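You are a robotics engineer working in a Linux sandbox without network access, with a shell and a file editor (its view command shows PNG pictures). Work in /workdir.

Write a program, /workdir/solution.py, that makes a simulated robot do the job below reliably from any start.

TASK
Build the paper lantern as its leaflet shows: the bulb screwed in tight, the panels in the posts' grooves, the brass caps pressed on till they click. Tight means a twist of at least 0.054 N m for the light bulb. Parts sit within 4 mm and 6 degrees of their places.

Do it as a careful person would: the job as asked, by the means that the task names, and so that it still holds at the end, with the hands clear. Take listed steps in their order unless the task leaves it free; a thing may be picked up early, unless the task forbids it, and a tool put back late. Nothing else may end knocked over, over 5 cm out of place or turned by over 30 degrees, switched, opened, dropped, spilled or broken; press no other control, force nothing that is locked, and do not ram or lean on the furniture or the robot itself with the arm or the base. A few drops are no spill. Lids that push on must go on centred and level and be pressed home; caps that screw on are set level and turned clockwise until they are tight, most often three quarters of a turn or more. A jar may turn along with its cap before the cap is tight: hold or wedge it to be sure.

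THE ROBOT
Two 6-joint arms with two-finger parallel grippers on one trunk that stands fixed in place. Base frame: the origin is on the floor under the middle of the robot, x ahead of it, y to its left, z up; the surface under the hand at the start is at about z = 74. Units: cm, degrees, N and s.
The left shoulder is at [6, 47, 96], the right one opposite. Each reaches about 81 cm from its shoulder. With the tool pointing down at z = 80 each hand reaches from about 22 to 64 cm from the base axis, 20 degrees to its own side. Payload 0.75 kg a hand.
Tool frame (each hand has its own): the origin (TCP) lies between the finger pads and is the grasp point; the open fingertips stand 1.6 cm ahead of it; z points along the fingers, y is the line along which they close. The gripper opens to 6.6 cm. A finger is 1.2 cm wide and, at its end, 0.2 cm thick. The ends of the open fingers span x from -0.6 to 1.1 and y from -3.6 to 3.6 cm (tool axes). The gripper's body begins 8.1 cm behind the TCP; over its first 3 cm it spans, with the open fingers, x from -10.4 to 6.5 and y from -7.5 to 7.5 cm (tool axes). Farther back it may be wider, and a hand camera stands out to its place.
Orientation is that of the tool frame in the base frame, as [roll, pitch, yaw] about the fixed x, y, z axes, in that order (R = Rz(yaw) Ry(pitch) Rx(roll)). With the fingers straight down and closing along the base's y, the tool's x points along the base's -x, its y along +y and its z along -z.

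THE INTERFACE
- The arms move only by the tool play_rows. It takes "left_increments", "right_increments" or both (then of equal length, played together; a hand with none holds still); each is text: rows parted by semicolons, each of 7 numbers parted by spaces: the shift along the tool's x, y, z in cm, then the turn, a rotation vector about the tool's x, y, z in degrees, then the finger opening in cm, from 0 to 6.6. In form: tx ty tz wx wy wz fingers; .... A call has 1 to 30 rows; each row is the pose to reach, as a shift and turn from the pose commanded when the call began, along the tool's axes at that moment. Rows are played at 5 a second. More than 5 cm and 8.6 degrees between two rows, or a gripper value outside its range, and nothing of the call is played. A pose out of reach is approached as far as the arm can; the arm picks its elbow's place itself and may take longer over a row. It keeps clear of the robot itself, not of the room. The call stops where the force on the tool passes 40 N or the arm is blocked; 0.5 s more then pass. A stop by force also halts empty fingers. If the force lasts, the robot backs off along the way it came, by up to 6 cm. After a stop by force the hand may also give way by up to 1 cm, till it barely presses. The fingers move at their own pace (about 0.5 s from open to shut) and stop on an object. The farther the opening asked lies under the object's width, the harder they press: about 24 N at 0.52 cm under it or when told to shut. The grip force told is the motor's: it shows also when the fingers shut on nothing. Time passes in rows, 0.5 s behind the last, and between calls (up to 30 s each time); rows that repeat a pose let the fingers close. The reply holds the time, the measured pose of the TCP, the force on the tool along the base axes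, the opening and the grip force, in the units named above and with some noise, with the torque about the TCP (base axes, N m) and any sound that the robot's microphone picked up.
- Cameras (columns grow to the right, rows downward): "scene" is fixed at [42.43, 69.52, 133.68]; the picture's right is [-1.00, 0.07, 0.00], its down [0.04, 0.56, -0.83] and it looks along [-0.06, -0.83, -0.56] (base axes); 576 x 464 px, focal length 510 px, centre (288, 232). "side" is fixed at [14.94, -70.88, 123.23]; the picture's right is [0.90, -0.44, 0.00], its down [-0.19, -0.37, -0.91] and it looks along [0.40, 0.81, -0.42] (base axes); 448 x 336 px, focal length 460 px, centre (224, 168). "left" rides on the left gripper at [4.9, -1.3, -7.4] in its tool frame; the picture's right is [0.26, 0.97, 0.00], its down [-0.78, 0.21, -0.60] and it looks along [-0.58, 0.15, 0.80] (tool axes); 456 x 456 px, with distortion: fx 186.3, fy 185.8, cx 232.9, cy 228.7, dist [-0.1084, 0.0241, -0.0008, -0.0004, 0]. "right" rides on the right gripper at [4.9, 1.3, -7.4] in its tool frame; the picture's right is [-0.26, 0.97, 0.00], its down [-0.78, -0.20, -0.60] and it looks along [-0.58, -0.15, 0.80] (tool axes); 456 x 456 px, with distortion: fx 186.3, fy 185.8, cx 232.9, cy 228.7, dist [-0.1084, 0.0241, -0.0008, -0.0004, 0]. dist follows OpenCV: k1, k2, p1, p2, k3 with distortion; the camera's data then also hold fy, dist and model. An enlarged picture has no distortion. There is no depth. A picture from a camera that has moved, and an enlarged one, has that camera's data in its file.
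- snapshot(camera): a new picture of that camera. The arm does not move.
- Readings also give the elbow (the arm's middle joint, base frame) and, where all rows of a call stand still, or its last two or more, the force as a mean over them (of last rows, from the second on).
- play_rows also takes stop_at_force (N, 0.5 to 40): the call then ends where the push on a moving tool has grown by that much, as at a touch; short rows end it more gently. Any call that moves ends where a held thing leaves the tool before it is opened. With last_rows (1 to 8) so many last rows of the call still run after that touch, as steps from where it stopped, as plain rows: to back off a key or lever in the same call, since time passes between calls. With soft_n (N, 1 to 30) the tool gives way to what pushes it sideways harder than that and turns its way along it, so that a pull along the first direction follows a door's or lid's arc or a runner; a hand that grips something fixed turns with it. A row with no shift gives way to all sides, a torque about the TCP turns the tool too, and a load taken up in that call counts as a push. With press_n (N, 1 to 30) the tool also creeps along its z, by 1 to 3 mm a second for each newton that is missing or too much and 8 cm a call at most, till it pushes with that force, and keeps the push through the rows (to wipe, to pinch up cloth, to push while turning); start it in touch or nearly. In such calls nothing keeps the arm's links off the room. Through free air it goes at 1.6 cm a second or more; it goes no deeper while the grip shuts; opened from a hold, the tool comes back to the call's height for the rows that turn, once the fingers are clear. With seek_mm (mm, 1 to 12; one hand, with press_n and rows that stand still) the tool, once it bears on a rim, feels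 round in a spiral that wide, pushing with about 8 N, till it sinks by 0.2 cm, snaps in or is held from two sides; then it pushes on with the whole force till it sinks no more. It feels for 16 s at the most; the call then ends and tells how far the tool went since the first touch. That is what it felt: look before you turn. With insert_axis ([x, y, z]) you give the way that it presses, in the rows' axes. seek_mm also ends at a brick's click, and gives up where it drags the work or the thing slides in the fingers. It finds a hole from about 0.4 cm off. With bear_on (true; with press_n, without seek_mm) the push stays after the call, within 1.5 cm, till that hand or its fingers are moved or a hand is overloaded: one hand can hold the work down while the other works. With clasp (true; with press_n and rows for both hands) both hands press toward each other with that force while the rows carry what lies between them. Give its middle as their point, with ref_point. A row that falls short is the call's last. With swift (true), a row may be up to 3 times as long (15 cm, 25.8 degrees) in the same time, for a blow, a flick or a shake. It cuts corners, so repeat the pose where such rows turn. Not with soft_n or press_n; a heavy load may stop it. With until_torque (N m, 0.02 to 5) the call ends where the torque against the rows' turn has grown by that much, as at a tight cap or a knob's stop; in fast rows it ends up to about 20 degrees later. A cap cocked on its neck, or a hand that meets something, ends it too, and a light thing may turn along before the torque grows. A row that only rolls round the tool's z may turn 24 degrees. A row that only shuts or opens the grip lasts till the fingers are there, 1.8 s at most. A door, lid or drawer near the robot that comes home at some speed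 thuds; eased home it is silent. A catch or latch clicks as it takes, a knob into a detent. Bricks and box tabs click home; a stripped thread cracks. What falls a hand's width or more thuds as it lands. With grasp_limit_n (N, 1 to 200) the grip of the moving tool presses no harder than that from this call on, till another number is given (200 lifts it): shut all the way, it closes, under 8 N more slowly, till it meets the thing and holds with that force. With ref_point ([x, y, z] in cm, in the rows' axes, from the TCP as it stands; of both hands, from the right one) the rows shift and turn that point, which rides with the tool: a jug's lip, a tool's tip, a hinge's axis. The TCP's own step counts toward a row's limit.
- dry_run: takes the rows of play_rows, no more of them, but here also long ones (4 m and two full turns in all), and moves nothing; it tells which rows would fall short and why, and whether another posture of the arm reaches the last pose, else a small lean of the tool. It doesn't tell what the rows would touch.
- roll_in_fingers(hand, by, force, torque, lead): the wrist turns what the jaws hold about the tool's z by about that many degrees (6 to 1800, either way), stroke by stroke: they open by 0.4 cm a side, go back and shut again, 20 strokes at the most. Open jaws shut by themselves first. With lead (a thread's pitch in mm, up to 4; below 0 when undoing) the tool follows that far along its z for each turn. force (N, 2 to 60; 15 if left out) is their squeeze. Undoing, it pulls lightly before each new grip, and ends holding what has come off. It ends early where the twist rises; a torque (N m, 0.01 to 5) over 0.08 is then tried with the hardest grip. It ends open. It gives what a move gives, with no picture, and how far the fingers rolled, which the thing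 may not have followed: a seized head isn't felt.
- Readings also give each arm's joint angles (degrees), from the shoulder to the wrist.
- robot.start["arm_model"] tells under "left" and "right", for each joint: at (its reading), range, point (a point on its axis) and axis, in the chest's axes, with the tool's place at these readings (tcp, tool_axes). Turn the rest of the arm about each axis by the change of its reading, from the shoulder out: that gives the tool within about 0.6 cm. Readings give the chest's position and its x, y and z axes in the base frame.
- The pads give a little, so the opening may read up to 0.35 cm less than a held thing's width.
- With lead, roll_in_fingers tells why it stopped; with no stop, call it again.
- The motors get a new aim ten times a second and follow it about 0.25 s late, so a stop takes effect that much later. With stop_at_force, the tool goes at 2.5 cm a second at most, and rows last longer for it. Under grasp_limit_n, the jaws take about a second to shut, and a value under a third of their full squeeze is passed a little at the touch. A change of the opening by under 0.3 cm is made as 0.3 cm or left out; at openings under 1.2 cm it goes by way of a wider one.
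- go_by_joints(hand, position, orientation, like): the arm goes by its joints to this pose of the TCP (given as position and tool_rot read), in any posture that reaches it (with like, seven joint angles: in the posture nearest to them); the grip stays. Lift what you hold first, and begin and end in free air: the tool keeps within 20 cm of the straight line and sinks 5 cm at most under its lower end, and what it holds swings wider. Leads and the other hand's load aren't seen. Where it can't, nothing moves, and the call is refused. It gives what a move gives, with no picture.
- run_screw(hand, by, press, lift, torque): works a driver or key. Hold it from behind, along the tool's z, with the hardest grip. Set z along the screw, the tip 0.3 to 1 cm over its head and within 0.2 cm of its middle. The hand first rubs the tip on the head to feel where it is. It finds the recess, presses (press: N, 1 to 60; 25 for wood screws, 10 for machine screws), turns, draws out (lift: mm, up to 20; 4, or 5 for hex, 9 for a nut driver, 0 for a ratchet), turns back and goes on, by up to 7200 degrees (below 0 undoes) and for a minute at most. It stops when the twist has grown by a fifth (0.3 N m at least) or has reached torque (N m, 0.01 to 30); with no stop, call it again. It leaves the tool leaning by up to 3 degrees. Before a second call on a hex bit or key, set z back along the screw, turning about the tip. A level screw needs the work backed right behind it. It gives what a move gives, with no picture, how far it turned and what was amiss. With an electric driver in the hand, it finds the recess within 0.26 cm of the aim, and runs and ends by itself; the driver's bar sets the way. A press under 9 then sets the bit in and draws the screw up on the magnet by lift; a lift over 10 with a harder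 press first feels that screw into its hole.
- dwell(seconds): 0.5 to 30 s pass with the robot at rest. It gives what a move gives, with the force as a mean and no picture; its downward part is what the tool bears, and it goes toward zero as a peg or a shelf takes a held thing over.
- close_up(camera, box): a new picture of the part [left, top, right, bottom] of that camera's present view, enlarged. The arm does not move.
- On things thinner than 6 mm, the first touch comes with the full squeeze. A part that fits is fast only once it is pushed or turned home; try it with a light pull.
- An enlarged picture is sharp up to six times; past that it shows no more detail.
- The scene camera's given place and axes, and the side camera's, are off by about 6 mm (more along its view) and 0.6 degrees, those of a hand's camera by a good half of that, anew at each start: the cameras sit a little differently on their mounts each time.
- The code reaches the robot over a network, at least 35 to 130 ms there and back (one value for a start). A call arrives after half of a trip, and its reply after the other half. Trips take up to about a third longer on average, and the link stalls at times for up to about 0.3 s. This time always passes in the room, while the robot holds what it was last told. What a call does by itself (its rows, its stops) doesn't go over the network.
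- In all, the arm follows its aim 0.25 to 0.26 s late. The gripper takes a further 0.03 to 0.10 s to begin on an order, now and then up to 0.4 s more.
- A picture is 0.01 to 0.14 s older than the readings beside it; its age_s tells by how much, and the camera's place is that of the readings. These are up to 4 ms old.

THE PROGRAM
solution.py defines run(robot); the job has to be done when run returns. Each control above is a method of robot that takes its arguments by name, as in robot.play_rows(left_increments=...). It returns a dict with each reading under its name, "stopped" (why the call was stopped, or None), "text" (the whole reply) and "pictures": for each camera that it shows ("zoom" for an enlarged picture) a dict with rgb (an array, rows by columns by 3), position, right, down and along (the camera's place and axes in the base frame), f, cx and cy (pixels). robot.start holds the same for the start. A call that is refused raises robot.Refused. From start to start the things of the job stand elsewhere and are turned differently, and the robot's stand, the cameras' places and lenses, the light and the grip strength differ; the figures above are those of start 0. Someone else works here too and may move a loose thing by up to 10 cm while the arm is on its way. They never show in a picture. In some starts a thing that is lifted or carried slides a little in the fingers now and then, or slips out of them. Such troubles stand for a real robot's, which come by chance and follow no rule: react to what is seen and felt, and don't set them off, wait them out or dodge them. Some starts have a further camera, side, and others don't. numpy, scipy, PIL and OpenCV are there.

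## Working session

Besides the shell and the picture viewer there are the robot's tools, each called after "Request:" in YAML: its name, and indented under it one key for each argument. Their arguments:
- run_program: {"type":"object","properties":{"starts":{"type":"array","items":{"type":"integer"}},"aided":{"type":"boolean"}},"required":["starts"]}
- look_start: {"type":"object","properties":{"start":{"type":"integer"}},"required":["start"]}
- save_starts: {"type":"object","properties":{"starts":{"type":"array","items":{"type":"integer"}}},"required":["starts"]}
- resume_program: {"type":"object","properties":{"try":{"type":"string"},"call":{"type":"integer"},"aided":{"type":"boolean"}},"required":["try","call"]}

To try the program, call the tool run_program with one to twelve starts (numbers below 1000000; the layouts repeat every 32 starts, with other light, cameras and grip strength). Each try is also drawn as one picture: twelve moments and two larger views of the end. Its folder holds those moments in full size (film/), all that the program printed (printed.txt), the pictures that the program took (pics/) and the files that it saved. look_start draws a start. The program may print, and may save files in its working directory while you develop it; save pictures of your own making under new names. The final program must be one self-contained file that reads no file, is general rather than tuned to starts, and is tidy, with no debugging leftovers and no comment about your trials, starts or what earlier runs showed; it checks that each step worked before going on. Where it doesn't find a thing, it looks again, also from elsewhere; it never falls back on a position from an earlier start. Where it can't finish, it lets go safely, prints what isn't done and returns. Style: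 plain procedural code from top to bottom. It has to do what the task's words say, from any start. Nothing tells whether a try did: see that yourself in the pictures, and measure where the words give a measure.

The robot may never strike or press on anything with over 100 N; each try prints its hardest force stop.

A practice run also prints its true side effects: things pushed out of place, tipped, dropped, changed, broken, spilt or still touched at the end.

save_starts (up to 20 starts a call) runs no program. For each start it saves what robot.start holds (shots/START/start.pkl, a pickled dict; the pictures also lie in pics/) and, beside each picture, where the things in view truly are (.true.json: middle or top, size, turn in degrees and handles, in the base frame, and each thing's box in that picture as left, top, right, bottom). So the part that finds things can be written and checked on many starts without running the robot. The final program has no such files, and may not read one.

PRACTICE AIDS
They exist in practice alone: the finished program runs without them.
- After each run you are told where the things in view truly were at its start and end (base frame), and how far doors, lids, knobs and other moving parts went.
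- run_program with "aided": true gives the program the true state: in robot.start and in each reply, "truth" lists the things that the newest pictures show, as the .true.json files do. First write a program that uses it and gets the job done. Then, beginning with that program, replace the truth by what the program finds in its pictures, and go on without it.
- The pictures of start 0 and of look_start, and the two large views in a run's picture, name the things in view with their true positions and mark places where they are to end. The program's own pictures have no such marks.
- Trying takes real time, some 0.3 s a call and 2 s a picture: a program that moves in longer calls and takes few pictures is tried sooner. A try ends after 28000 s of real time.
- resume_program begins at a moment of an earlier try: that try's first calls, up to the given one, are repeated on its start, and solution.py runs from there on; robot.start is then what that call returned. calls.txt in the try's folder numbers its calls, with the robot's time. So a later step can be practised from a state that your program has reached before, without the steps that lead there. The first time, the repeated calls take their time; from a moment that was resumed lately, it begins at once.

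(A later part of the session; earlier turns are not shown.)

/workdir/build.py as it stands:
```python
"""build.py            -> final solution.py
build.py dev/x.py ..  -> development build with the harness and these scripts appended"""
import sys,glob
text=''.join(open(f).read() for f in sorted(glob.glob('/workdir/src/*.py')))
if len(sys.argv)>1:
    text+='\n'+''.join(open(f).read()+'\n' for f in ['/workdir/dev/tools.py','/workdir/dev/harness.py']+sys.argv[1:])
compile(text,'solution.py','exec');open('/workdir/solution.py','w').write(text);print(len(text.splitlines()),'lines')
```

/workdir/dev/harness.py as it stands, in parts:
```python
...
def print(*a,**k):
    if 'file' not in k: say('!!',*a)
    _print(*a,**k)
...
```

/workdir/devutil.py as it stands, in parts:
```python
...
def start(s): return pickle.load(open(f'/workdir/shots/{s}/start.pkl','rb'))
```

```bash
cd /workdir && grep -c -w -E "drafts?" solution.py; sed -i -E 's/\btrial\b/draft/g; s/\btrials\b/drafts/g' src/*.py && python3 build.py && awk 'length>120' solution.py | wc -l && python3 - <<'E'
import ast,tokenize,io
s=open('/workdir/solution.py').read()
t=ast.parse(s)
out=[]
for f in ast.walk(t):
    if isinstance(f,ast.FunctionDef) and ast.get_docstring(f): out.append((f.lineno,f.name+': '+' '.join(ast.get_docstring(f).split())))
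for k in tokenize.generate_tokens(io.StringIO(s).readline):
    if k.type==tokenize.COMMENT and '-----' not in k.string: out.append((k.start[0],k.string))
for l,x in sorted(out): print(x)
E
```

```text
0
3062 lines
0
insist: A step that cannot go on says why; it is then begun again from how things are.
apply: The points, given in the axes of a pose, in those of its parent; a stack of poses takes rows of points.
adjoint: Carries a twist from the pose's own axes to its parent's.
combinations: One flat array for each list of values; together they hold every combination.
tool_turn: Fingers down, their tips leaning toward the azimuth. A lean over zero has the hand camera on the low side.
between: Poses on the straight way from one pose to another.
link_poses: The frames of the six joints, then that of the tool.
joint_twists: Columns: the twist of each joint in the base frame.
posture: The joint angles for a tool pose, elbow up and wrist bent forward. Out of reach, the arm is straight.
joint_room: How far the joint that is nearest to the end of its range is from that end.
# A shape has lines (two ends and the normals of the two faces that meet there), perhaps the profile
# of a turned body, and boxes (low and high corner) that it fills. Each part stands on its z = 0.
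prism: The edges of an upright prism whose cross-section runs anticlockwise.
post_shape: The grooves face the post's own +x and +y.
panel_shape: The panel's own x runs along its width.
frame_shape: The handle runs along the frame's own x.
racks_shape: The racks of the posts and the panels. They are known by the outlines of what stands in them.
finger_bodies: Both fingers as steps: they widen, thicken and gape from the tip back.
arm_bodies: The arm as bodies: each a pose with the boxes that it carries.
to_pixels: Pixels of points that are given in the camera's axes.
find_edges: Adds the picture's edge points, and for each direction the distance to the nearest of them.
turned_lines: The outline of a body of revolution about z, as seen from the eye.
shape_lines: All lines of a shape, and which of them face the eye.
blocked: Which points lie behind or in one of the boxes (low and high corners), seen from the eye.
edge_samples: Points on the lines of a shape (its pose in the camera's axes) that should show in the picture. Screens are the things that may stand in front: each a pose in the shape's axes and its boxes.
sample_motion: The samples' pixels, the direction across their lines, and how the pixels move with a twist of the shape.
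edge_gaps: For each row of places (the samples' pixels under one guess), the distances to edges that run the same way.
search_twists: The few twists, within the spread (a covariance), that lay the samples best on the edges.
sample_variance: The samples of one line share most of their error, so many of them tell little more than a few.
settle_on_edges: Refines a twist of the pose. Gives it with the edges' information about it and each sample's misfit.
match_shape: Finds a shape near its expected pose in the camera's axes. Gives None where too little of it is in view.
# Each frame (a shoulder, a camera, a part) has a pose on its parent and six places in the covariance.
# A hand's frame follows from its joints: their readings, a fixed offset and a small passing slack.
doubt: A covariance of a twist, from standard deviations along and about the given axes.
change_axes: Gives a frame new axes, which have this pose in its old ones.
lose: Notes that a part has to be sought. One that has left a hand is put out of the way, under that spot.
copy_of: A cell that can be changed without changing this one.
sensitivity: How the frame moves, as a twist in the base frame, with each entry of the filter.
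relation: The pose of one frame in the axes of another, and its sensitivity as a twist in its own axes.
point_doubt: The largest standard deviation of any of the points on one frame against another frame.
absorb: Takes in what was learned about a relation: its likeliest twist, and the information gained on it.
set_reading: New joint readings. The farther a joint has turned, the less is known of its slack.
listen: Counts the caps that have snapped on and not popped off again.
note: Takes the readings from a reply of the robot.
box_list: The poses of the middles of all the bodies' boxes, and their half sizes.
gaps: For each of the moving bodies' stacked poses, their distance from the fixed boxes (by separating axes).
arm_at: The bodies of an arm at these joint angles, with the part that it holds.
room: The boxes of everything but the arms.
finely: More postures along a way through the joints' space, so that no part of the arm goes far between two.
find_way: Postures that lead to the goal with a margin, which may be less near tight ends. None if there are none.
# A joint trails its command: by its friction, in the direction that it last turned, and by what it
# sags. Both grow with the lever of the hand's weight. What is left over is learned on the spot as a trim.
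give: How far the joints give way when the hand exerts a force at the foot of what it holds, or at its tips.
aim_for: The command that brings an arm to a true posture.
play: Sends rows that command these joint angles. Gives the robot's last reply.
restate_aim: After the robot has moved or stopped by itself, commands the pose at which the hand is.
follow: Moves along a way of true postures, by about pace cm a row. Gives the robot's last reply.
push: Goes on from the last goal through tool poses, each with a force that the hand exerts if it is held there.
borne: Whether something pushes the hand up harder than the joints' friction explains.
settle: Brings a point of the tool, in free air, to where it is with the tool at this pose.
travel: Goes to a posture round all that is known. Tells whether the hand got there.
make_room: Parks the other arm if this one, on its way through these postures, would come near it.
screens: The bodies that may hide a part from a camera.
sighting: A part's pose before a camera, its sensitivity and covariance, and the screens in the part's axes.
measure: Improves all estimates by a part's edges in a picture. Gives the match's quality, None if it is hidden. Where the match is poor, the part may have moved within the leeway (a covariance).
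slide_doubt: How a held part may move between the pads. One that is held by its ends may also tilt.
resting_doubt: How a part may move on the table.
leeway_of: How a part may have moved unnoticed.
zoom_box: The box of a camera's picture that shows the points, or as many of them as it can.
take_view: An enlarged picture of the place where these points are.
check_ends: From afar a cap looks the same end for end. Takes it the other way round if a picture clearly says so.
edge_on: From 0 to 1, how nearly a camera looks along a held panel, and so cannot tell how it sits in the fingers.
measure_slip: Tries whether a held part has slid down, which its long edges do not show, or a panel has swung far round. If so, improves the estimates and gives the match's quality.
look: Measures the parts in one picture of the points. Gives each part's quality.
imagine_look: Lessens the doubts as a picture would. Gives the number of edge samples of each part.
viewpoints: Postures, well clear of everything, in which the hand's camera has a point in sight.
calibrate: Looks at the base from very different postures, till the hand's true pose follows from its joints.
sharpen: Looks at the named parts till some points of one are known well against another frame. The helper is a hand that may go elsewhere to look. Gives each part's best quality, None if it was hidden.
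colour_pattern: How a part may rest on the table, and probes (points, colour, weight) that tell it by its colours. The very first point is one that must show its colour.
colour_layers: Redness, yellowness and brightness, which shade changes little.
colour_maps: For each colour of the kit, how much each pixel has it. They are judged against the wood of the table.
covered: Which pixels of an enlarged picture show one of the bodies.
unexplained_colours: The picture's colour maps without the known things that look like a kind of part.
colour_at: How much of a colour the picture shows at points of the room; nothing where they lie outside it.
colour_guesses: Poses of a part at the places on the table, with how well each suits the picture's colours; best first.
enter_part: Enters a part about where a camera shows it.
right_panels: A panel can lean only a little in its rack. One that seems to lean more has been mixed up with the next.
examine: Takes a close picture of a guess, and enters the part if both its edges and its colours are there.
free_places: Which places on the table have no known thing within a radius.
search_view: Looks for the missing parts in one camera's picture of these places. Gives those that are still missing.
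in_sight: Which points, of the room or within a part, a camera sees, and not from too far.
bench: The places on the table where a part of the kit may be.
outlooks: Pairs of a free hand and a posture from which it sees a point.
find_parts: Searches the table, or its part near a point, for parts. Gives those that were not found.
locate_racks: Looks at the row of posts from its side, which tells best where the racks are, and enters what stands in them.
check_cameras: Learns where the fixed cameras really are. One that does not show the base as expected is given up.
is_at: Looks whether a lost part is at this pose on a parent, within a spread, and enters it there if so.
has_fallen_back: Looks whether a lost part is where it last rested or, if it is a panel, anywhere along its slot.
find_turned: Looks whether the base is still about where it was, but turned, and enters it so if it is.
locate_lost: Seeks each lost part where it last rested, near where it was lost, and then anywhere.
check_places: Looks with the fixed cameras whether parts are still where they were, and seeks those that are not.
set_scenery: Keeps the arms off what is no part of the job: the leaflets behind the kit and the other kits beside it.
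# Of two opposite sides of a post, just one is grooved. So each side that is seen tells about one axis.
sides_in_view: For each side of a post, rows of three pixels: on its middle line and on the strips beside a groove there.
note_grooves: Adds a picture's evidence on a post's grooves; with enough of it, turns the post's axes to face them.
# A grip is a pose of the tool in the part's axes. A part that is taken askew turns as the fingers
# shut, so each grip has a second pose for when it is held. Ease is the opposite of cost.
panel_grips: Grips on the top rail. The deep ones are preferred, as they still hold a panel that slides a little.
round_grips: Grips all round a body of revolution; and, for one that lies, grips that are askew to it.
clearance: The room that an arm has at these tool poses. The fingertips may come right down to the table.
reach_ease: How far from the limits of its joints an arm is at these tool poses, above them and behind them.
passing_room: The least room that an arm has as it comes to and leaves each of the first so many different tool poses.
ease: For each place of a part and each grip, how easily a hand comes and goes there, added to an ease before. Only the most promising at each place are tried for room; with most = 0, what stands in the way is disregarded.
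lift_for: How far a part has to be lifted to be free.
ease_of_taking: For each grip, how easily a hand takes a part where it is. Grips like those tried before count less.
best_move: The easiest way to carry a part to one of the places: its ease, the hand, the grip's and the place's index.
post_place: A post at a corner, its grooves facing its neighbours.
panel_place: A panel on a side. One of its ends is shifted toward its post and outward; the other swings out.
# In the leaflet's order: for each seat of a kind, the poses at which a hand may let go of the part.
seat: Carries a pose, or a stack of them, from the base's axes to the room's.
go_to: Brings the tool to a pose through free air, with the other arm out of the way.
widest_opening: An opening that leaves the fingers as much room outside as inside.
off_table: The least shift upward that keeps the fingertips off the table at a tool's pose.
reach_for: Looks at a part once more from close by and puts the open fingers round it.
shut_on: Shuts the fingers on the part between them, which is then taken to move with the hand.
lift: Lifts what the hand has taken, and looks how it sits in the fingers.
let_go: Opens the fingers and draws back. The part is taken to be at this pose.
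tool_for: The tool's pose that brings the held part to a place.
hover: Brings the held part to a place in free air.
ease_in: Goes on through places of the held part, each with the force that it exerts if it is held up there.
line_up: Looks at the held part, and at what it goes onto, till some points of it are known well against that. Where the cameras at hand do not suffice, the other hand comes to look. Afresh, what was seen before is doubted and that hand first looks from new places. A part that may lie anywhere can be put down unseen.
lower_onto: Brings the held part down on a free place.
regrip: Stands the held part on the table and shifts the fingers on it, opened so little that it cannot fall.
table_spots: Points of the table before the leaflets that things may be put on.
resting_places: Some poses at which a part may be put down from above, a margin away from everything else.
onward_ease: For each of the places, how easily a part gets from there to one of the goals, each of which has a worth.
best_relay: The best move to a place on the table, from where the part can go on to a goal in a later cell.
best_regrip: The best place on the table to stand a held post or panel on, and the grip near the present one to change to.
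relay_guess: For each part, seat and hand that takes the part, a guess at the ease by way of the table. It is harder where the hand has to change, which it cannot for a part that does not rest on the table.
room_at: For each goal of the held part, how much room the hand and its joints would have there.
fetch: Takes a part so that it can be brought to one of the goals, if need be by way of a place on the table. Gives the hand that has it and the goal's index.
depth_at: How far the origin of a part lies below a place.
free_stroke: The longest turn of the wrist, upright over a place, that has room: its angle and the tool's first pose.
roll_wrist: Turns the last joint alone. Gives the robot's reply.
turn_bulb: One stroke, in short steps where the thread may end. Tells whether the bulb held against the fingers. The hand bears down while it turns; otherwise the thread would lift the base and turn it along.
screw_bulb: Turns the bulb stroke by stroke, till it is down on its socket and the wrist feels it hold.
tipped_post: A post that leans toward one corner of its hole, its lowest point inset from that corner and at a height.
tipping_sides: The two corners of a hole that lie toward the hand, the one that leaves the arm more room first.
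set_post: Dips a corner of the post's foot into the hole, draws it into the hole's corner and rights the post there.
# The grooves are hardly wider than a panel, but a post rocks in its hole and rights itself. So an
# edge of the panel tips a post over a little and slides along it, till the groove falls onto the edge.
rocking_posts: The posts at these corners; they may have rocked since they were last seen.
in_grooves: Whether both posts stand as close to the held panel as they can only with its edges in their grooves.
slide_panel: Moves the held panel through some places at a side. Gives how far it then trails across its plane.
latch_panel: Brings one edge into its groove from the side, swings the other in and lets the second post fall onto it.
lower_panel: Slides the panel down its grooves. Tells whether it has got so far that it can be let go of.
leading_ends: The ends that the held panel can lead with, the one that leaves the joints more room first.
over_pins: The place, shifted and turned to where the posts' pins really are.
on_frame: A cap's goal, shifted to the hole of the frame where that really is.
pressing_pose: The hand, its pose and its opening with which the fingertips straddle a cap's knob. The hand leans only toward one of its fingers, so that the knob cannot slide out from between them.
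bear_on_cap: Presses on a cap with the fingertips, harder step by step and without drifting, till it snaps.
cap_gap: Looks how high a cap stands over the frame.
press_caps: Presses on the caps till as many have been heard to snap as have been set, and they are seen to be down. A knock on the frame may pop off caps that were fast, so where snaps are missing any of them is doubtful.
# The base seldom lies where all its sides can be reached. It is too heavy for an outstretched arm to
# lift, so it is slid to a better site, once what is in the way has been moved.
imagine_built: The cell as it will be, with the base at a site, when the parts of a kind have their turn.
fitting_ease: For each site, how easily the posts or the panels get there, each to the seat that suits it.
base_path: Poses through which the base can slide to a site, a margin off the racks and clear of most loose parts.
sliding_grip: How many poses of a path the base can be slid through in one grip, and the ease, the hand and that grip. With the bulb in, the fingers have to pass under it.
in_the_way: The loose parts that lie on the base's path, or that could no longer be taken with the lantern at its end. So do the caps within the spare bodies, which are places kept for the frame.
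best_clearing: The best move that takes a part off the base's path.
site_eases: The eases of all that is to be done with the lantern at a site. Those that are soon worked out come first.
likely_sites: The sites at which the base has room, with a rough ease for each.
choose_site: Tries the likely sites, those unlike the ones tried before first, till no better one is to be expected.
path_length: How far a corner of the base is from where the path would bring it.
slide_base: Takes the base by its socket and draws it along a path. The hand bears its weight, or it would not turn.
set_base: Brings the base to the site, or as near to it as a few grips do, and makes room round it.
take_site: Brings the base to the best site that it can be brought to, and gives that site.
keep_site: Brings the base back to its site if it has shifted to a much worse one.
make_way: Where the frame has to change hands and caps lie on the only places for that, moves these away.
survey: Finds the kit, and learns from the base where the hands and the cameras really are.
easiest_order: The ease of fitting all these parts, and the part and the seat to begin with. Posts and panels that are fitted stand in the way of the next ones, so their order is thought through. Where it makes no odds, the posts that are far from the arms come first.
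next_pair: Which part to fit next, and at which seat. A part that has left its place keeps its seat.
is_seated: Looks whether a part that has been let go of is at its seat. If it seems not to be, a hand looks again.
back_off: Opens empty hands and takes the hands out of close quarters.
put_back: Puts a part of these kinds that a hand holds back where it came from.
persist: Does a step, and begins it again where it meets trouble. Gives what the step gives.
fit_all: Fits the parts of a kind, and makes the bulb and the caps fast. One that comes off is fitted again.
```

```bash
cd /workdir && rm -rf /tmp/src_054 && cp -r src /tmp/src_054 && cp solution.py /tmp/solution_054.py && md5sum solution.py
```

```text
fbe8ca5693a950202ce5495e19993819  solution.py
```

Request:
run_program:
  starts: [163,164,165,166,167,168,169,170,28,29,30,31]

```text
start 163: the program ran to its end; ended at 1105 s after 633 calls; force stops 0; side effects: none; picture: runs/054_start163/film.png
truly, at the start (base frame, cm): lantern base middle [53.0, -2.2, 76.4], turned 19.0 degrees; lantern post middle [30.5, 18.3, 82.8], turned -90.0 degrees; lantern post middle [30.5, 13.1, 82.8], turned 90.0 degrees; lantern post middle [30.5, 7.9, 82.8], turned 0.0 degrees; lantern post middle [30.5, 2.7, 82.8], turned -90.0 degrees; paper panel middle [42.3, 15.0, 81.1], turned -90.0 degrees; paper panel middle [46.7, 15.0, 81.1], turned -90.0 degrees; paper panel middle [50.3, 15.0, 81.1], turned -90.0 degrees; paper panel middle [54.7, 15.0, 81.1], turned -90.0 degrees; lantern top frame middle [53.3, -20.4, 76.3], turned -96.0 degrees; light bulb middle [39.3, 2.0, 75.5], turned 54.0 degrees; brass post cap middle [41.7, -17.3, 74.8], turned 153.0 degrees; brass post cap middle [36.2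, -12.8, 74.8], turned -29.0 degrees; brass post cap middle [40.9, -9.5, 74.8], turned 121.0 degrees; brass post cap middle [39.1, -27.0, 74.8], turned 0.0 degrees; yellow valve middle [31.6, -34.3, 78.2], turned -90.0 degrees
truly, at the end (base frame, cm): lantern base middle [40.5, 1.5, 76.4], turned -1.0 degrees; lantern post middle [46.1, 6.7, 83.6], turned 179.0 degrees; lantern post middle [35.0, -3.8, 83.6], turned -1.0 degrees; lantern post middle [45.8, -4.1, 83.6], turned 89.0 degrees; lantern post middle [35.2, 7.0, 83.6], turned -91.0 degrees; paper panel middle [40.4, -3.9, 83.5], turned -2.0 degrees; paper panel middle [40.6, 6.9, 83.5], turned 178.0 degrees; paper panel middle [45.9, 1.4, 83.5], turned -91.0 degrees; paper panel middle [35.1, 1.6, 83.5], turned -91.0 degrees; lantern top frame middle [40.5, 1.6, 92.6], turned -92.0 degrees; light bulb middle [40.5, 1.5, 80.7], turned -79.0 degrees; brass post cap middle [35.2, 7.1, 92.7], turned -152.0 degrees; brass post cap middle [35.0, -3.8, 92.7], turned -91.0 degrees; brass post cap middle [45.8, -4.1, 92.7], turned -62.0 degrees; brass post cap middle [46.1, 6.7, 92.7], turned -104.0 degrees; yellow valve middle [31.6, -34.3, 78.2], turned -90.0 degrees
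The lantern is built.

start 164: the program ran to its end; ended at 1130 s after 621 calls; force stops 0; side effects: none; picture: runs/054_start164/film.png
truly, at the start (base frame, cm): lantern base middle [47.7, 3.8, 76.4], turned -102.0 degrees; lantern post middle [35.5, 23.3, 82.8], turned -90.0 degrees; lantern post middle [35.5, 18.1, 82.8], turned 90.0 degrees; lantern post middle [35.5, 12.9, 82.8], turned 0.0 degrees; lantern post middle [35.5, 7.7, 82.8], turned -90.0 degrees; paper panel middle [47.3, 20.0, 81.1], turned -90.0 degrees; paper panel middle [51.7, 20.0, 81.1], turned -90.0 degrees; paper panel middle [55.3, 20.0, 81.1], turned -90.0 degrees; paper panel middle [59.7, 20.0, 81.1], turned -90.0 degrees; lantern top frame middle [48.7, -15.7, 76.3], turned -4.0 degrees; light bulb middle [60.3, 6.6, 75.5], turned -100.0 degrees; brass post cap middle [42.1, 23.9, 74.8], turned 54.0 degrees; brass post cap middle [32.2, -0.8, 74.8], turned 5.0 degrees; brass post cap middle [30.7, 3.2, 74.8], turned 84.0 degrees; brass post cap middle [34.1, -11.6, 74.8], turned 112.0 degrees; yellow valve middle [36.6, -29.3, 78.2], turned -90.0 degrees
truly, at the end (base frame, cm): lantern base middle [45.2, 6.9, 76.4], turned -90.0 degrees; lantern post middle [39.9, 12.4, 83.6], turned -90.0 degrees; lantern post middle [50.6, 1.5, 83.6], turned 90.0 degrees; lantern post middle [50.7, 12.3, 83.6], turned 180.0 degrees; lantern post middle [39.8, 1.6, 83.6], turned -1.0 degrees; paper panel middle [45.3, 12.4, 83.5], turned 180.0 degrees; paper panel middle [39.8, 7.0, 83.5], turned -91.0 degrees; paper panel middle [50.7, 6.9, 83.5], turned -91.0 degrees; paper panel middle [45.1, 1.5, 83.5], turned -1.0 degrees; lantern top frame middle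 [45.2, 6.9, 92.6], turned 90.0 degrees; light bulb middle [45.2, 6.9, 80.7], turned -95.0 degrees; brass post cap middle [39.8, 1.6, 92.7], turned 50.0 degrees; brass post cap middle [50.7, 12.3, 92.7], turned 62.0 degrees; brass post cap middle [39.9, 12.3, 92.7], turned 153.0 degrees; brass post cap middle [50.6, 1.5, 92.7], turned -91.0 degrees; tube shield middle [36.6, -34.8, 78.3], turned 90.0 degrees
Trouble: cap 1 is not where it was.
The lantern is built.

start 165: the program ran to its end; ended at 1211 s after 640 calls; force stops 0; side effects: none; picture: runs/054_start165/film.png
truly, at the start (base frame, cm): lantern base middle [47.5, 8.6, 76.4], turned 99.0 degrees; lantern post middle [35.5, 28.3, 82.8], turned -90.0 degrees; lantern post middle [35.5, 23.1, 82.8], turned 90.0 degrees; lantern post middle [35.5, 17.9, 82.8], turned 0.0 degrees; lantern post middle [35.5, 12.7, 82.8], turned -90.0 degrees; paper panel middle [47.3, 25.0, 81.1], turned -90.0 degrees; paper panel middle [51.7, 25.0, 81.1], turned -90.0 degrees; paper panel middle [55.3, 25.0, 81.1], turned -90.0 degrees; paper panel middle [59.7, 25.0, 81.1], turned -90.0 degrees; lantern top frame middle [50.4, -13.2, 76.3], turned -177.0 degrees; light bulb middle [61.4, -4.5, 75.5], turned -105.0 degrees; brass post cap middle [67.2, 8.1, 74.8], turned 142.0 degrees; brass post cap middle [33.9, -4.3, 74.8], turned 4.0 degrees; brass post cap middle [29.9, 25.1, 74.8], turned 36.0 degrees; brass post cap middle [43.3, 20.2, 74.8], turned 136.0 degrees; yellow valve middle [36.6, -24.3, 78.2], turned -90.0 degrees
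truly, at the end (base frame, cm): lantern base middle [44.9, 7.1, 76.4], turned 90.0 degrees; lantern post middle [50.3, 12.6, 83.6], turned -180.0 degrees; lantern post middle [50.3, 1.8, 83.6], turned 90.0 degrees; lantern post middle [39.5, 1.7, 83.6], turned 0.0 degrees; lantern post middle [39.4, 12.5, 83.6], turned -90.0 degrees; paper panel middle [39.4, 7.1, 83.5], turned -90.0 degrees; paper panel middle [44.8, 12.5, 83.5], turned 0.0 degrees; paper panel middle [50.3, 7.2, 83.5], turned -90.0 degrees; paper panel middle [44.8, 1.7, 83.5], turned 1.0 degrees; lantern top frame middle [44.9, 7.1, 92.6], turned -90.0 degrees; light bulb middle [44.9, 7.1, 80.7], turned -95.0 degrees; brass post cap middle [50.3, 12.6, 92.7], turned 60.0 degrees; brass post cap middle [50.3, 1.8, 92.7], turned -107.0 degrees; brass post cap middle [39.4, 1.6, 92.7], turned -161.0 degrees; brass post cap middle [39.4, 12.5, 92.7], turned -163.0 degrees; tube shield middle [36.6, -29.8, 78.3], turned 90.0 degrees
Trouble: cap 2 is no longer in the hand.
Trouble: the fingers have met something.
The lantern is built.

start 166: the program ran to its end; ended at 1360 s after 781 calls; force stops 0; side effects: none; picture: runs/054_start166/film.png
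truly, at the start (base frame, cm): lantern base middle [49.7, 3.4, 76.4], turned 61.0 degrees; lantern post middle [35.5, 23.3, 82.8], turned -90.0 degrees; lantern post middle [35.5, 18.1, 82.8], turned 90.0 degrees; lantern post middle [35.5, 12.9, 82.8], turned 0.0 degrees; lantern post middle [35.5, 7.7, 82.8], turned -90.0 degrees; paper panel middle [47.3, 20.0, 81.1], turned -90.0 degrees; paper panel middle [51.7, 20.0, 81.1], turned -90.0 degrees; paper panel middle [55.3, 20.0, 81.1], turned -90.0 degrees; paper panel middle [59.7, 20.0, 81.1], turned -90.0 degrees; lantern top frame middle [53.3, -14.9, 76.3], turned -90.0 degrees; light bulb middle [35.5, -14.0, 75.5], turned -178.0 degrees; brass post cap middle [42.8, -20.8, 74.8], turned -126.0 degrees; brass post cap middle [28.7, 7.7, 74.8], turned -66.0 degrees; brass post cap middle [63.8, -7.2, 74.8], turned 177.0 degrees; brass post cap middle [34.2, -6.2, 74.8], turned 75.0 degrees; yellow valve middle [36.6, -29.3, 78.2], turned -90.0 degrees
truly, at the end (base frame, cm): lantern base middle [45.4, 6.9, 76.4], turned 90.0 degrees; lantern post middle [39.9, 12.3, 83.6], turned -90.0 degrees; lantern post middle [50.8, 1.5, 83.6], turned 90.0 degrees; lantern post middle [50.8, 12.3, 83.6], turned 180.0 degrees; lantern post middle [39.9, 1.5, 83.6], turned 0.0 degrees; paper panel middle [45.3, 12.4, 83.5], turned 0.0 degrees; paper panel middle [39.9, 6.9, 83.5], turned -90.0 degrees; paper panel middle [45.3, 1.6, 83.5], turned 0.0 degrees; paper panel middle [50.8, 7.0, 83.5], turned -90.0 degrees; lantern top frame middle [45.3, 7.0, 92.6], turned -90.0 degrees; light bulb middle [45.4, 6.9, 80.7], turned -80.0 degrees; brass post cap middle [39.9, 1.5, 92.7], turned -179.0 degrees; brass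 post cap middle [50.7, 1.5, 92.7], turned -99.0 degrees; brass post cap middle [39.9, 12.3, 92.7], turned -106.0 degrees; brass post cap middle [50.8, 12.3, 92.7], turned 81.0 degrees; tube shield middle [36.6, -34.8, 78.3], turned 90.0 degrees
Trouble: panel 4 is not where it was.
The lantern is built.

start 167: the program ran to its end; ended at 1347 s after 796 calls; force stops 1, the hardest at 40 N; side effects: none; picture: runs/054_start167/film.png
truly, at the start (base frame, cm): lantern base middle [53.5, -0.7, 76.4], turned -102.0 degrees; lantern post middle [30.5, 18.3, 82.8], turned -90.0 degrees; lantern post middle [30.5, 13.1, 82.8], turned 90.0 degrees; lantern post middle [30.5, 7.9, 82.8], turned 0.0 degrees; lantern post middle [30.5, 2.7, 82.8], turned -90.0 degrees; paper panel middle [42.3, 15.0, 81.1], turned -90.0 degrees; paper panel middle [46.7, 15.0, 81.1], turned -90.0 degrees; paper panel middle [50.3, 15.0, 81.1], turned -90.0 degrees; paper panel middle [54.7, 15.0, 81.1], turned -90.0 degrees; lantern top frame middle [53.0, -18.8, 76.3], turned 165.0 degrees; light bulb middle [38.1, -6.9, 75.5], turned -29.0 degrees; brass post cap middle [26.0, -10.4, 74.8], turned -139.0 degrees; brass post cap middle [39.4, -21.5, 74.8], turned -105.0 degrees; brass post cap middle [54.7, -31.2, 74.8], turned 137.0 degrees; brass post cap middle [36.8, -27.0, 74.8], turned -16.0 degrees; white valve middle [37.2, -34.2, 78.2], turned -90.0 degrees
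truly, at the end (base frame, cm): lantern base middle [40.5, 1.5, 76.4], turned -91.0 degrees; lantern post middle [35.0, -3.8, 83.6], turned -1.0 degrees; lantern post middle [45.9, 6.8, 83.6], turned 179.0 degrees; lantern post middle [45.8, -4.0, 83.6], turned 89.0 degrees; lantern post middle [35.1, 7.0, 83.6], turned -90.0 degrees; paper panel middle [45.9, 1.4, 83.5], turned -91.0 degrees; paper panel middle [35.1, 1.5, 83.5], turned -91.0 degrees; paper panel middle [40.5, 6.9, 83.5], turned -1.0 degrees; paper panel middle [40.4, -3.9, 83.5], turned -1.0 degrees; lantern top frame middle [40.4, 1.5, 92.6], turned -90.0 degrees; light bulb middle [40.5, 1.5, 80.7], turned -82.0 degrees; brass post cap middle [35.0, -3.8, 92.7], turned -91.0 degrees; brass post cap middle [45.8, -4.0, 92.7], turned -64.0 degrees; brass post cap middle [35.1, 7.0, 92.7], turned -167.0 degrees; brass post cap middle [45.9, 6.8, 92.7], turned -102.0 degrees; yellow valve middle [31.6, -34.2, 78.2], turned -90.0 degrees
Trouble: cap 2 is not where it was.
The lantern is built.

start 168: the program ran to its end; ended at 1037 s after 601 calls; force stops 0; side effects: none; picture: runs/054_start168/film.png
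truly, at the start (base frame, cm): lantern base middle [53.7, -17.5, 76.4], turned -133.0 degrees; lantern post middle [35.5, 3.3, 82.8], turned -90.0 degrees; lantern post middle [35.5, -1.9, 82.8], turned 90.0 degrees; lantern post middle [35.5, -7.1, 82.8], turned 0.0 degrees; lantern post middle [35.5, -12.3, 82.8], turned -90.0 degrees; paper panel middle [47.3, 0.0, 81.1], turned -90.0 degrees; paper panel middle [51.7, 0.0, 81.1], turned -90.0 degrees; paper panel middle [55.3, 0.0, 81.1], turned -90.0 degrees; paper panel middle [59.7, 0.0, 81.1], turned -90.0 degrees; lantern top frame middle [57.8, -38.6, 76.3], turned -89.0 degrees; light bulb middle [42.1, -38.6, 75.5], turned -156.0 degrees; brass post cap middle [41.7, -0.4, 74.8], turned -117.0 degrees; brass post cap middle [30.1, 7.8, 74.8], turned -2.0 degrees; brass post cap middle [39.6, -19.5, 74.8], turned -23.0 degrees; brass post cap middle [38.3, -31.6, 74.8], turned -142.0 degrees; yellow valve middle [36.6, -49.3, 78.2], turned -90.0 degrees
truly, at the end (base frame, cm): lantern base middle [43.8, -21.1, 76.4], turned -135.0 degrees; lantern post middle [43.7, -28.8, 83.6], turned 44.0 degrees; lantern post middle [36.2, -21.1, 83.6], turned -45.0 degrees; lantern post middle [51.3, -21.2, 83.6], turned 135.0 degrees; lantern post middle [43.8, -13.5, 83.6], turned -135.0 degrees; paper panel middle [47.6, -17.4, 83.5], turned 134.0 degrees; paper panel middle [40.0, -17.2, 83.5], turned -135.0 degrees; paper panel middle [47.5, -25.0, 83.5], turned -136.0 degrees; paper panel middle [39.9, -25.0, 83.5], turned 134.0 degrees; lantern top frame middle [43.7, -21.1, 92.6], turned 135.0 degrees; light bulb middle [43.8, -21.1, 80.7], turned -120.0 degrees; brass post cap middle [36.2, -21.1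, 92.7], turned -84.0 degrees; brass post cap middle [43.8, -13.5, 92.7], turned 149.0 degrees; brass post cap middle [43.7, -28.8, 92.7], turned -121.0 degrees; brass post cap middle [51.3, -21.2, 92.7], turned -61.0 degrees
The lantern is built.

start 169: the program ran to its end; ended at 1190 s after 666 calls; force stops 0; side effects: none; picture: runs/054_start169/film.png
truly, at the start (base frame, cm): lantern base middle [56.0, -16.3, 76.4], turned -125.0 degrees; lantern post middle [35.5, 3.3, 82.8], turned -90.0 degrees; lantern post middle [35.5, -1.9, 82.8], turned 90.0 degrees; lantern post middle [35.5, -7.1, 82.8], turned 0.0 degrees; lantern post middle [35.5, -12.3, 82.8], turned -90.0 degrees; paper panel middle [47.3, 0.0, 81.1], turned -90.0 degrees; paper panel middle [51.7, 0.0, 81.1], turned -90.0 degrees; paper panel middle [55.3, 0.0, 81.1], turned -90.0 degrees; paper panel middle [59.7, 0.0, 81.1], turned -90.0 degrees; lantern top frame middle [52.6, -35.4, 76.3], turned -96.0 degrees; light bulb middle [38.5, -26.8, 75.5], turned -121.0 degrees; brass post cap middle [41.8, -11.8, 74.8], turned -69.0 degrees; brass post cap middle [42.4, 5.2, 74.8], turned -109.0 degrees; brass post cap middle [34.2, 11.9, 74.8], turned 117.0 degrees; brass post cap middle [42.2, -1.0, 74.8], turned 20.0 degrees; white valve middle [42.2, -49.3, 78.2], turned -90.0 degrees
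truly, at the end (base frame, cm): lantern base middle [36.1, -27.3, 76.4], turned -108.0 degrees; lantern post middle [29.4, -30.8, 83.6], turned -18.0 degrees; lantern post middle [39.7, -34.1, 83.6], turned 72.0 degrees; lantern post middle [32.6, -20.5, 83.6], turned -108.0 degrees; lantern post middle [42.9, -23.8, 83.6], turned 162.0 degrees; paper panel middle [34.5, -32.5, 83.5], turned 163.0 degrees; paper panel middle [31.0, -25.7, 83.5], turned -108.0 degrees; paper panel middle [37.8, -22.1, 83.5], turned 163.0 degrees; paper panel middle [41.3, -29.0, 83.5], turned -108.0 degrees; lantern top frame middle [36.2, -27.3, 92.6], turned -17.0 degrees; light bulb middle [36.1, -27.3, 80.7], turned -100.0 degrees; brass post cap middle [42.9, -23.8, 92.7], turned -29.0 degrees; brass post cap middle [39.7, -34.1, 92.7], turned -58.0 degrees; brass post cap middle [32.6, -20.5, 92.7], turned -1.0 degrees; brass post cap middle [29.4, -30.8, 92.7], turned -19.0 degrees
Trouble: cap 2 is not where it was.
Trouble: cap 3 is no longer in the hand.
The lantern is built.

start 170: the program ran to its end; ended at 1179 s after 797 calls; force stops 0; side effects: lantern post is still touched; picture: runs/054_start170/film.png
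truly, at the start (base frame, cm): lantern base middle [47.3, 0.6, 76.4], turned -175.0 degrees; lantern post middle [30.5, 18.3, 82.8], turned -90.0 degrees; lantern post middle [30.5, 13.1, 82.8], turned 90.0 degrees; lantern post middle [30.5, 7.9, 82.8], turned 0.0 degrees; lantern post middle [30.5, 2.7, 82.8], turned -90.0 degrees; paper panel middle [42.3, 15.0, 81.1], turned -90.0 degrees; paper panel middle [46.7, 15.0, 81.1], turned -90.0 degrees; paper panel middle [50.3, 15.0, 81.1], turned -90.0 degrees; paper panel middle [54.7, 15.0, 81.1], turned -90.0 degrees; lantern top frame middle [47.6, -21.9, 76.3], turned -19.0 degrees; light bulb middle [31.4, -8.0, 75.5], turned -84.0 degrees; brass post cap middle [30.0, 26.5, 74.8], turned -31.0 degrees; brass post cap middle [35.3, 5.5, 74.8], turned -87.0 degrees; brass post cap middle [37.6, -10.4, 74.8], turned 99.0 degrees; brass post cap middle [53.8, -10.2, 74.8], turned -179.0 degrees; yellow valve middle [31.6, -34.3, 78.2], turned -90.0 degrees
truly, at the end (base frame, cm): lantern base middle [35.0, -13.5, 77.5], turned -150.0 degrees; lantern post middle [27.5, -10.6, 84.4], turned -59.0 degrees; lantern post middle [33.0, -19.8, 85.5], turned 30.0 degrees; lantern post middle [23.8, 9.5, 80.2], turned 39.0 degrees; lantern post middle [36.8, -5.1, 83.8], turned -150.0 degrees; paper panel middle [42.3, 15.0, 81.1], turned -90.0 degrees; paper panel middle [46.7, 15.0, 81.1], turned -90.0 degrees; paper panel middle [50.3, 15.0, 81.1], turned -90.0 degrees; paper panel middle [54.7, 15.0, 81.1], turned -90.0 degrees; lantern top frame middle [56.9, -20.9, 76.3], turned -149.0 degrees; light bulb middle [35.0, -13.0, 81.7], turned -70.0 degrees; brass post cap middle [30.0, 26.5, 74.8], turned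 -31.0 degrees; brass post cap middle [35.3, 5.5, 74.8], turned -87.0 degrees; brass post cap middle [49.0, -12.1, 74.8], turned 150.0 degrees; brass post cap middle [53.8, -10.2, 74.8], turned -179.0 degrees; yellow valve middle [31.6, -34.3, 78.2], turned -90.0 degrees
Trouble: cap 3 has moved.
Trouble: the base has moved.
Trouble: base is not found.
Trouble: the base has moved.
Trouble: the base has moved.
Trouble: base is not found.
Trouble: base is not found.
Trouble: base is not found.
Stopped: a step has failed again and again.
Not done: post, panel, frame, cap.

start 28: the program ran to its end; ended at 1063 s after 600 calls; force stops 0; side effects: none; picture: runs/054_start28/film.png
truly, at the start (base frame, cm): lantern base middle [48.3, -1.4, 76.4], turned -2.0 degrees; lantern post middle [30.5, 18.3, 82.8], turned -90.0 degrees; lantern post middle [30.5, 13.1, 82.8], turned 90.0 degrees; lantern post middle [30.5, 7.9, 82.8], turned 0.0 degrees; lantern post middle [30.5, 2.7, 82.8], turned -90.0 degrees; paper panel middle [42.3, 15.0, 81.1], turned -90.0 degrees; paper panel middle [46.7, 15.0, 81.1], turned -90.0 degrees; paper panel middle [50.3, 15.0, 81.1], turned -90.0 degrees; paper panel middle [54.7, 15.0, 81.1], turned -90.0 degrees; lantern top frame middle [42.6, -20.7, 76.3], turned -177.0 degrees; light bulb middle [30.0, -16.2, 75.5], turned -24.0 degrees; brass post cap middle [59.6, -8.4, 74.8], turned -128.0 degrees; brass post cap middle [30.9, -6.9, 74.8], turned -98.0 degrees; brass post cap middle [37.3, 14.5, 74.8], turned 132.0 degrees; brass post cap middle [35.5, -9.6, 74.8], turned 35.0 degrees; white valve middle [37.2, -34.3, 78.2], turned -90.0 degrees
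truly, at the end (base frame, cm): lantern base middle [40.8, 1.3, 76.4], turned -2.0 degrees; lantern post middle [35.2, -3.9, 83.6], turned -2.0 degrees; lantern post middle [46.3, 6.5, 83.6], turned 178.0 degrees; lantern post middle [45.9, -4.3, 83.6], turned 88.0 degrees; lantern post middle [35.5, 6.9, 83.6], turned -92.0 degrees; paper panel middle [46.1, 1.1, 83.5], turned -92.0 degrees; paper panel middle [41.0, 6.7, 83.5], turned -2.0 degrees; paper panel middle [40.6, -4.1, 83.5], turned -2.0 degrees; paper panel middle [35.4, 1.5, 83.5], turned -91.0 degrees; lantern top frame middle [40.8, 1.3, 92.6], turned 88.0 degrees; light bulb middle [40.8, 1.3, 80.7], turned -62.0 degrees; brass post cap middle [45.9, -4.3, 92.7], turned -94.0 degrees; brass post cap middle [35.5, 6.9, 92.7], turned -94.0 degrees; brass post cap middle [46.3, 6.4, 92.7], turned 58.0 degrees; brass post cap middle [35.2, -3.8, 92.7], turned 178.0 degrees; yellow valve middle [31.6, -34.3, 78.2], turned -90.0 degrees
The lantern is built.

start 29: the program ran to its end; ended at 1202 s after 700 calls; force stops 0; side effects: none; picture: runs/054_start29/film.png
truly, at the start (base frame, cm): lantern base middle [53.6, 0.0, 76.4], turned -89.0 degrees; lantern post middle [35.5, 23.3, 82.8], turned -90.0 degrees; lantern post middle [35.5, 18.1, 82.8], turned 90.0 degrees; lantern post middle [35.5, 12.9, 82.8], turned 0.0 degrees; lantern post middle [35.5, 7.7, 82.8], turned -90.0 degrees; paper panel middle [47.3, 20.0, 81.1], turned -90.0 degrees; paper panel middle [51.7, 20.0, 81.1], turned -90.0 degrees; paper panel middle [55.3, 20.0, 81.1], turned -90.0 degrees; paper panel middle [59.7, 20.0, 81.1], turned -90.0 degrees; lantern top frame middle [50.8,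 -16.1, 76.3], turned 95.0 degrees; light bulb middle [33.7, -23.0, 75.5], turned -156.0 degrees; brass post cap middle [37.1, 0.3, 74.8], turned 43.0 degrees; brass post cap middle [28.7, 14.5, 74.8], turned 146.0 degrees; brass post cap middle [37.4, -10.2, 74.8], turned 79.0 degrees; brass post cap middle [45.2, 10.7, 74.8], turned 129.0 degrees; carousel platter middle [49.5, 41.5, 76.3], turned -90.0 degrees
truly, at the end (base frame, cm): lantern base middle [45.0, 6.7, 76.4], turned -90.0 degrees; lantern post middle [39.5, 12.1, 83.6], turned -90.0 degrees; lantern post middle [50.4, 1.3, 83.6], turned 90.0 degrees; lantern post middle [50.3, 12.1, 83.6], turned -180.0 degrees; lantern post middle [39.6, 1.2, 83.6], turned 0.0 degrees; paper panel middle [45.0, 1.3, 83.5], turned 0.0 degrees; paper panel middle [39.6, 6.7, 83.5], turned -90.0 degrees; paper panel middle [45.0, 12.1, 83.5], turned 0.0 degrees; paper panel middle [50.4, 6.7, 83.5], turned -90.0 degrees; lantern top frame middle [45.0, 6.6, 92.6], turned 91.0 degrees; light bulb middle [45.0, 6.7, 80.7], turned -96.0 degrees; brass post cap middle [39.6, 1.2, 92.7], turned -150.0 degrees; brass post cap middle [50.3, 12.1, 92.7], turned 64.0 degrees; brass post cap middle [50.4, 1.3, 92.7], turned -103.0 degrees; brass post cap middle [39.5, 12.1, 92.7], turned 139.0 degrees; tube shield middle [36.6, -34.8, 78.3], turned 90.0 degrees
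The lantern is built.

start 30: the program ran to its end; ended at 1182 s after 677 calls; force stops 0; side effects: none; picture: runs/054_start30/film.png
truly, at the start (base frame, cm): lantern base middle [50.0, 2.1, 76.4], turned 8.0 degrees; lantern post middle [30.5, 23.3, 82.8], turned -90.0 degrees; lantern post middle [30.5, 18.1, 82.8], turned 90.0 degrees; lantern post middle [30.5, 12.9, 82.8], turned 0.0 degrees; lantern post middle [30.5, 7.7, 82.8], turned -90.0 degrees; paper panel middle [42.3, 20.0, 81.1], turned -90.0 degrees; paper panel middle [46.7, 20.0, 81.1], turned -90.0 degrees; paper panel middle [50.3, 20.0, 81.1], turned -90.0 degrees; paper panel middle [54.7, 20.0, 81.1], turned -90.0 degrees; lantern top frame middle [48.2, -15.4, 76.3], turned -10.0 degrees; light bulb middle [35.4, 0.2, 75.5], turned 40.0 degrees; brass post cap middle [36.6, -8.6, 74.8], turned 164.0 degrees; brass post cap middle [26.7, -2.1, 74.8], turned -17.0 degrees; brass post cap middle [36.5, 15.4, 74.8], turned 167.0 degrees; brass post cap middle [28.2, -10.8, 74.8], turned -178.0 degrees; yellow valve middle [31.6, -29.3, 78.2], turned -90.0 degrees
truly, at the end (base frame, cm): lantern base middle [39.7, 4.0, 76.4], turned -1.0 degrees; lantern post middle [45.2, 9.3, 83.6], turned 178.0 degrees; lantern post middle [45.0, -1.6, 83.6], turned 89.0 degrees; lantern post middle [34.2, -1.3, 83.6], turned -2.0 degrees; lantern post middle [34.4, 9.5, 83.6], turned -91.0 degrees; paper panel middle [39.5, -1.5, 83.5], turned -1.0 degrees; paper panel middle [39.7, 9.4, 83.5], turned 179.0 degrees; paper panel middle [34.3, 4.0, 83.5], turned 89.0 degrees; paper panel middle [45.1, 3.8, 83.5], turned -91.0 degrees; lantern top frame middle [39.7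, 4.0, 92.6], turned 89.0 degrees; light bulb middle [39.7, 4.0, 80.7], turned -64.0 degrees; brass post cap middle [34.4, 9.5, 92.7], turned -165.0 degrees; brass post cap middle [45.0, -1.6, 92.7], turned -59.0 degrees; brass post cap middle [45.2, 9.2, 92.7], turned 59.0 degrees; brass post cap middle [34.1, -1.3, 92.7], turned -75.0 degrees; tube shield middle [31.6, -34.8, 78.3], turned 90.0 degrees
The lantern is built.

start 31: the program ran to its end; ended at 1200 s after 667 calls; force stops 0; side effects: none; picture: runs/054_start31/film.png
truly, at the start (base frame, cm): lantern base middle [48.6, -9.2, 76.4], turned -84.0 degrees; lantern post middle [35.5, 13.3, 82.8], turned -90.0 degrees; lantern post middle [35.5, 8.1, 82.8], turned 90.0 degrees; lantern post middle [35.5, 2.9, 82.8], turned 0.0 degrees; lantern post middle [35.5, -2.3, 82.8], turned -90.0 degrees; paper panel middle [47.3, 10.0, 81.1], turned -90.0 degrees; paper panel middle [51.7, 10.0, 81.1], turned -90.0 degrees; paper panel middle [55.3, 10.0, 81.1], turned -90.0 degrees; paper panel middle [59.7, 10.0, 81.1], turned -90.0 degrees; lantern top frame middle [53.5, -25.5, 76.3], turned -90.0 degrees; light bulb middle [60.5, -10.9, 75.5], turned -152.0 degrees; brass post cap middle [42.5, 2.7, 74.8], turned -42.0 degrees; brass post cap middle [41.7, 12.2, 74.8], turned 150.0 degrees; brass post cap middle [63.8, -18.8, 74.8], turned -124.0 degrees; brass post cap middle [36.7, -22.0, 74.8], turned -36.0 degrees; yellow valve middle [36.6, -39.3, 78.2], turned -90.0 degrees
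truly, at the end (base frame, cm): lantern base middle [35.6, -15.3, 76.4], turned -78.0 degrees; lantern post middle [29.2, -11.2, 83.6], turned -78.0 degrees; lantern post middle [39.7, -8.9, 83.6], turned -168.0 degrees; lantern post middle [42.0, -19.5, 83.6], turned 102.0 degrees; lantern post middle [31.5, -21.8, 83.6], turned 12.0 degrees; paper panel middle [36.7, -20.6, 83.5], turned -168.0 degrees; paper panel middle [34.5, -10.0, 83.5], turned -167.0 degrees; paper panel middle [40.9, -14.2, 83.5], turned -78.0 degrees; paper panel middle [30.3, -16.5, 83.5], turned -78.0 degrees; lantern top frame middle [35.6, -15.4, 92.6], turned 13.0 degrees; light bulb middle [35.6, -15.3, 80.7], turned -90.0 degrees; brass post cap middle [29.2, -11.2, 92.7], turned 104.0 degrees; brass post cap middle [39.7, -8.9, 92.7], turned 71.0 degrees; brass post cap middle [42.0, -19.4, 92.7], turned -169.0 degrees; brass post cap middle [31.5, -21.8, 92.7], turned -151.0 degrees
The lantern is built.
```

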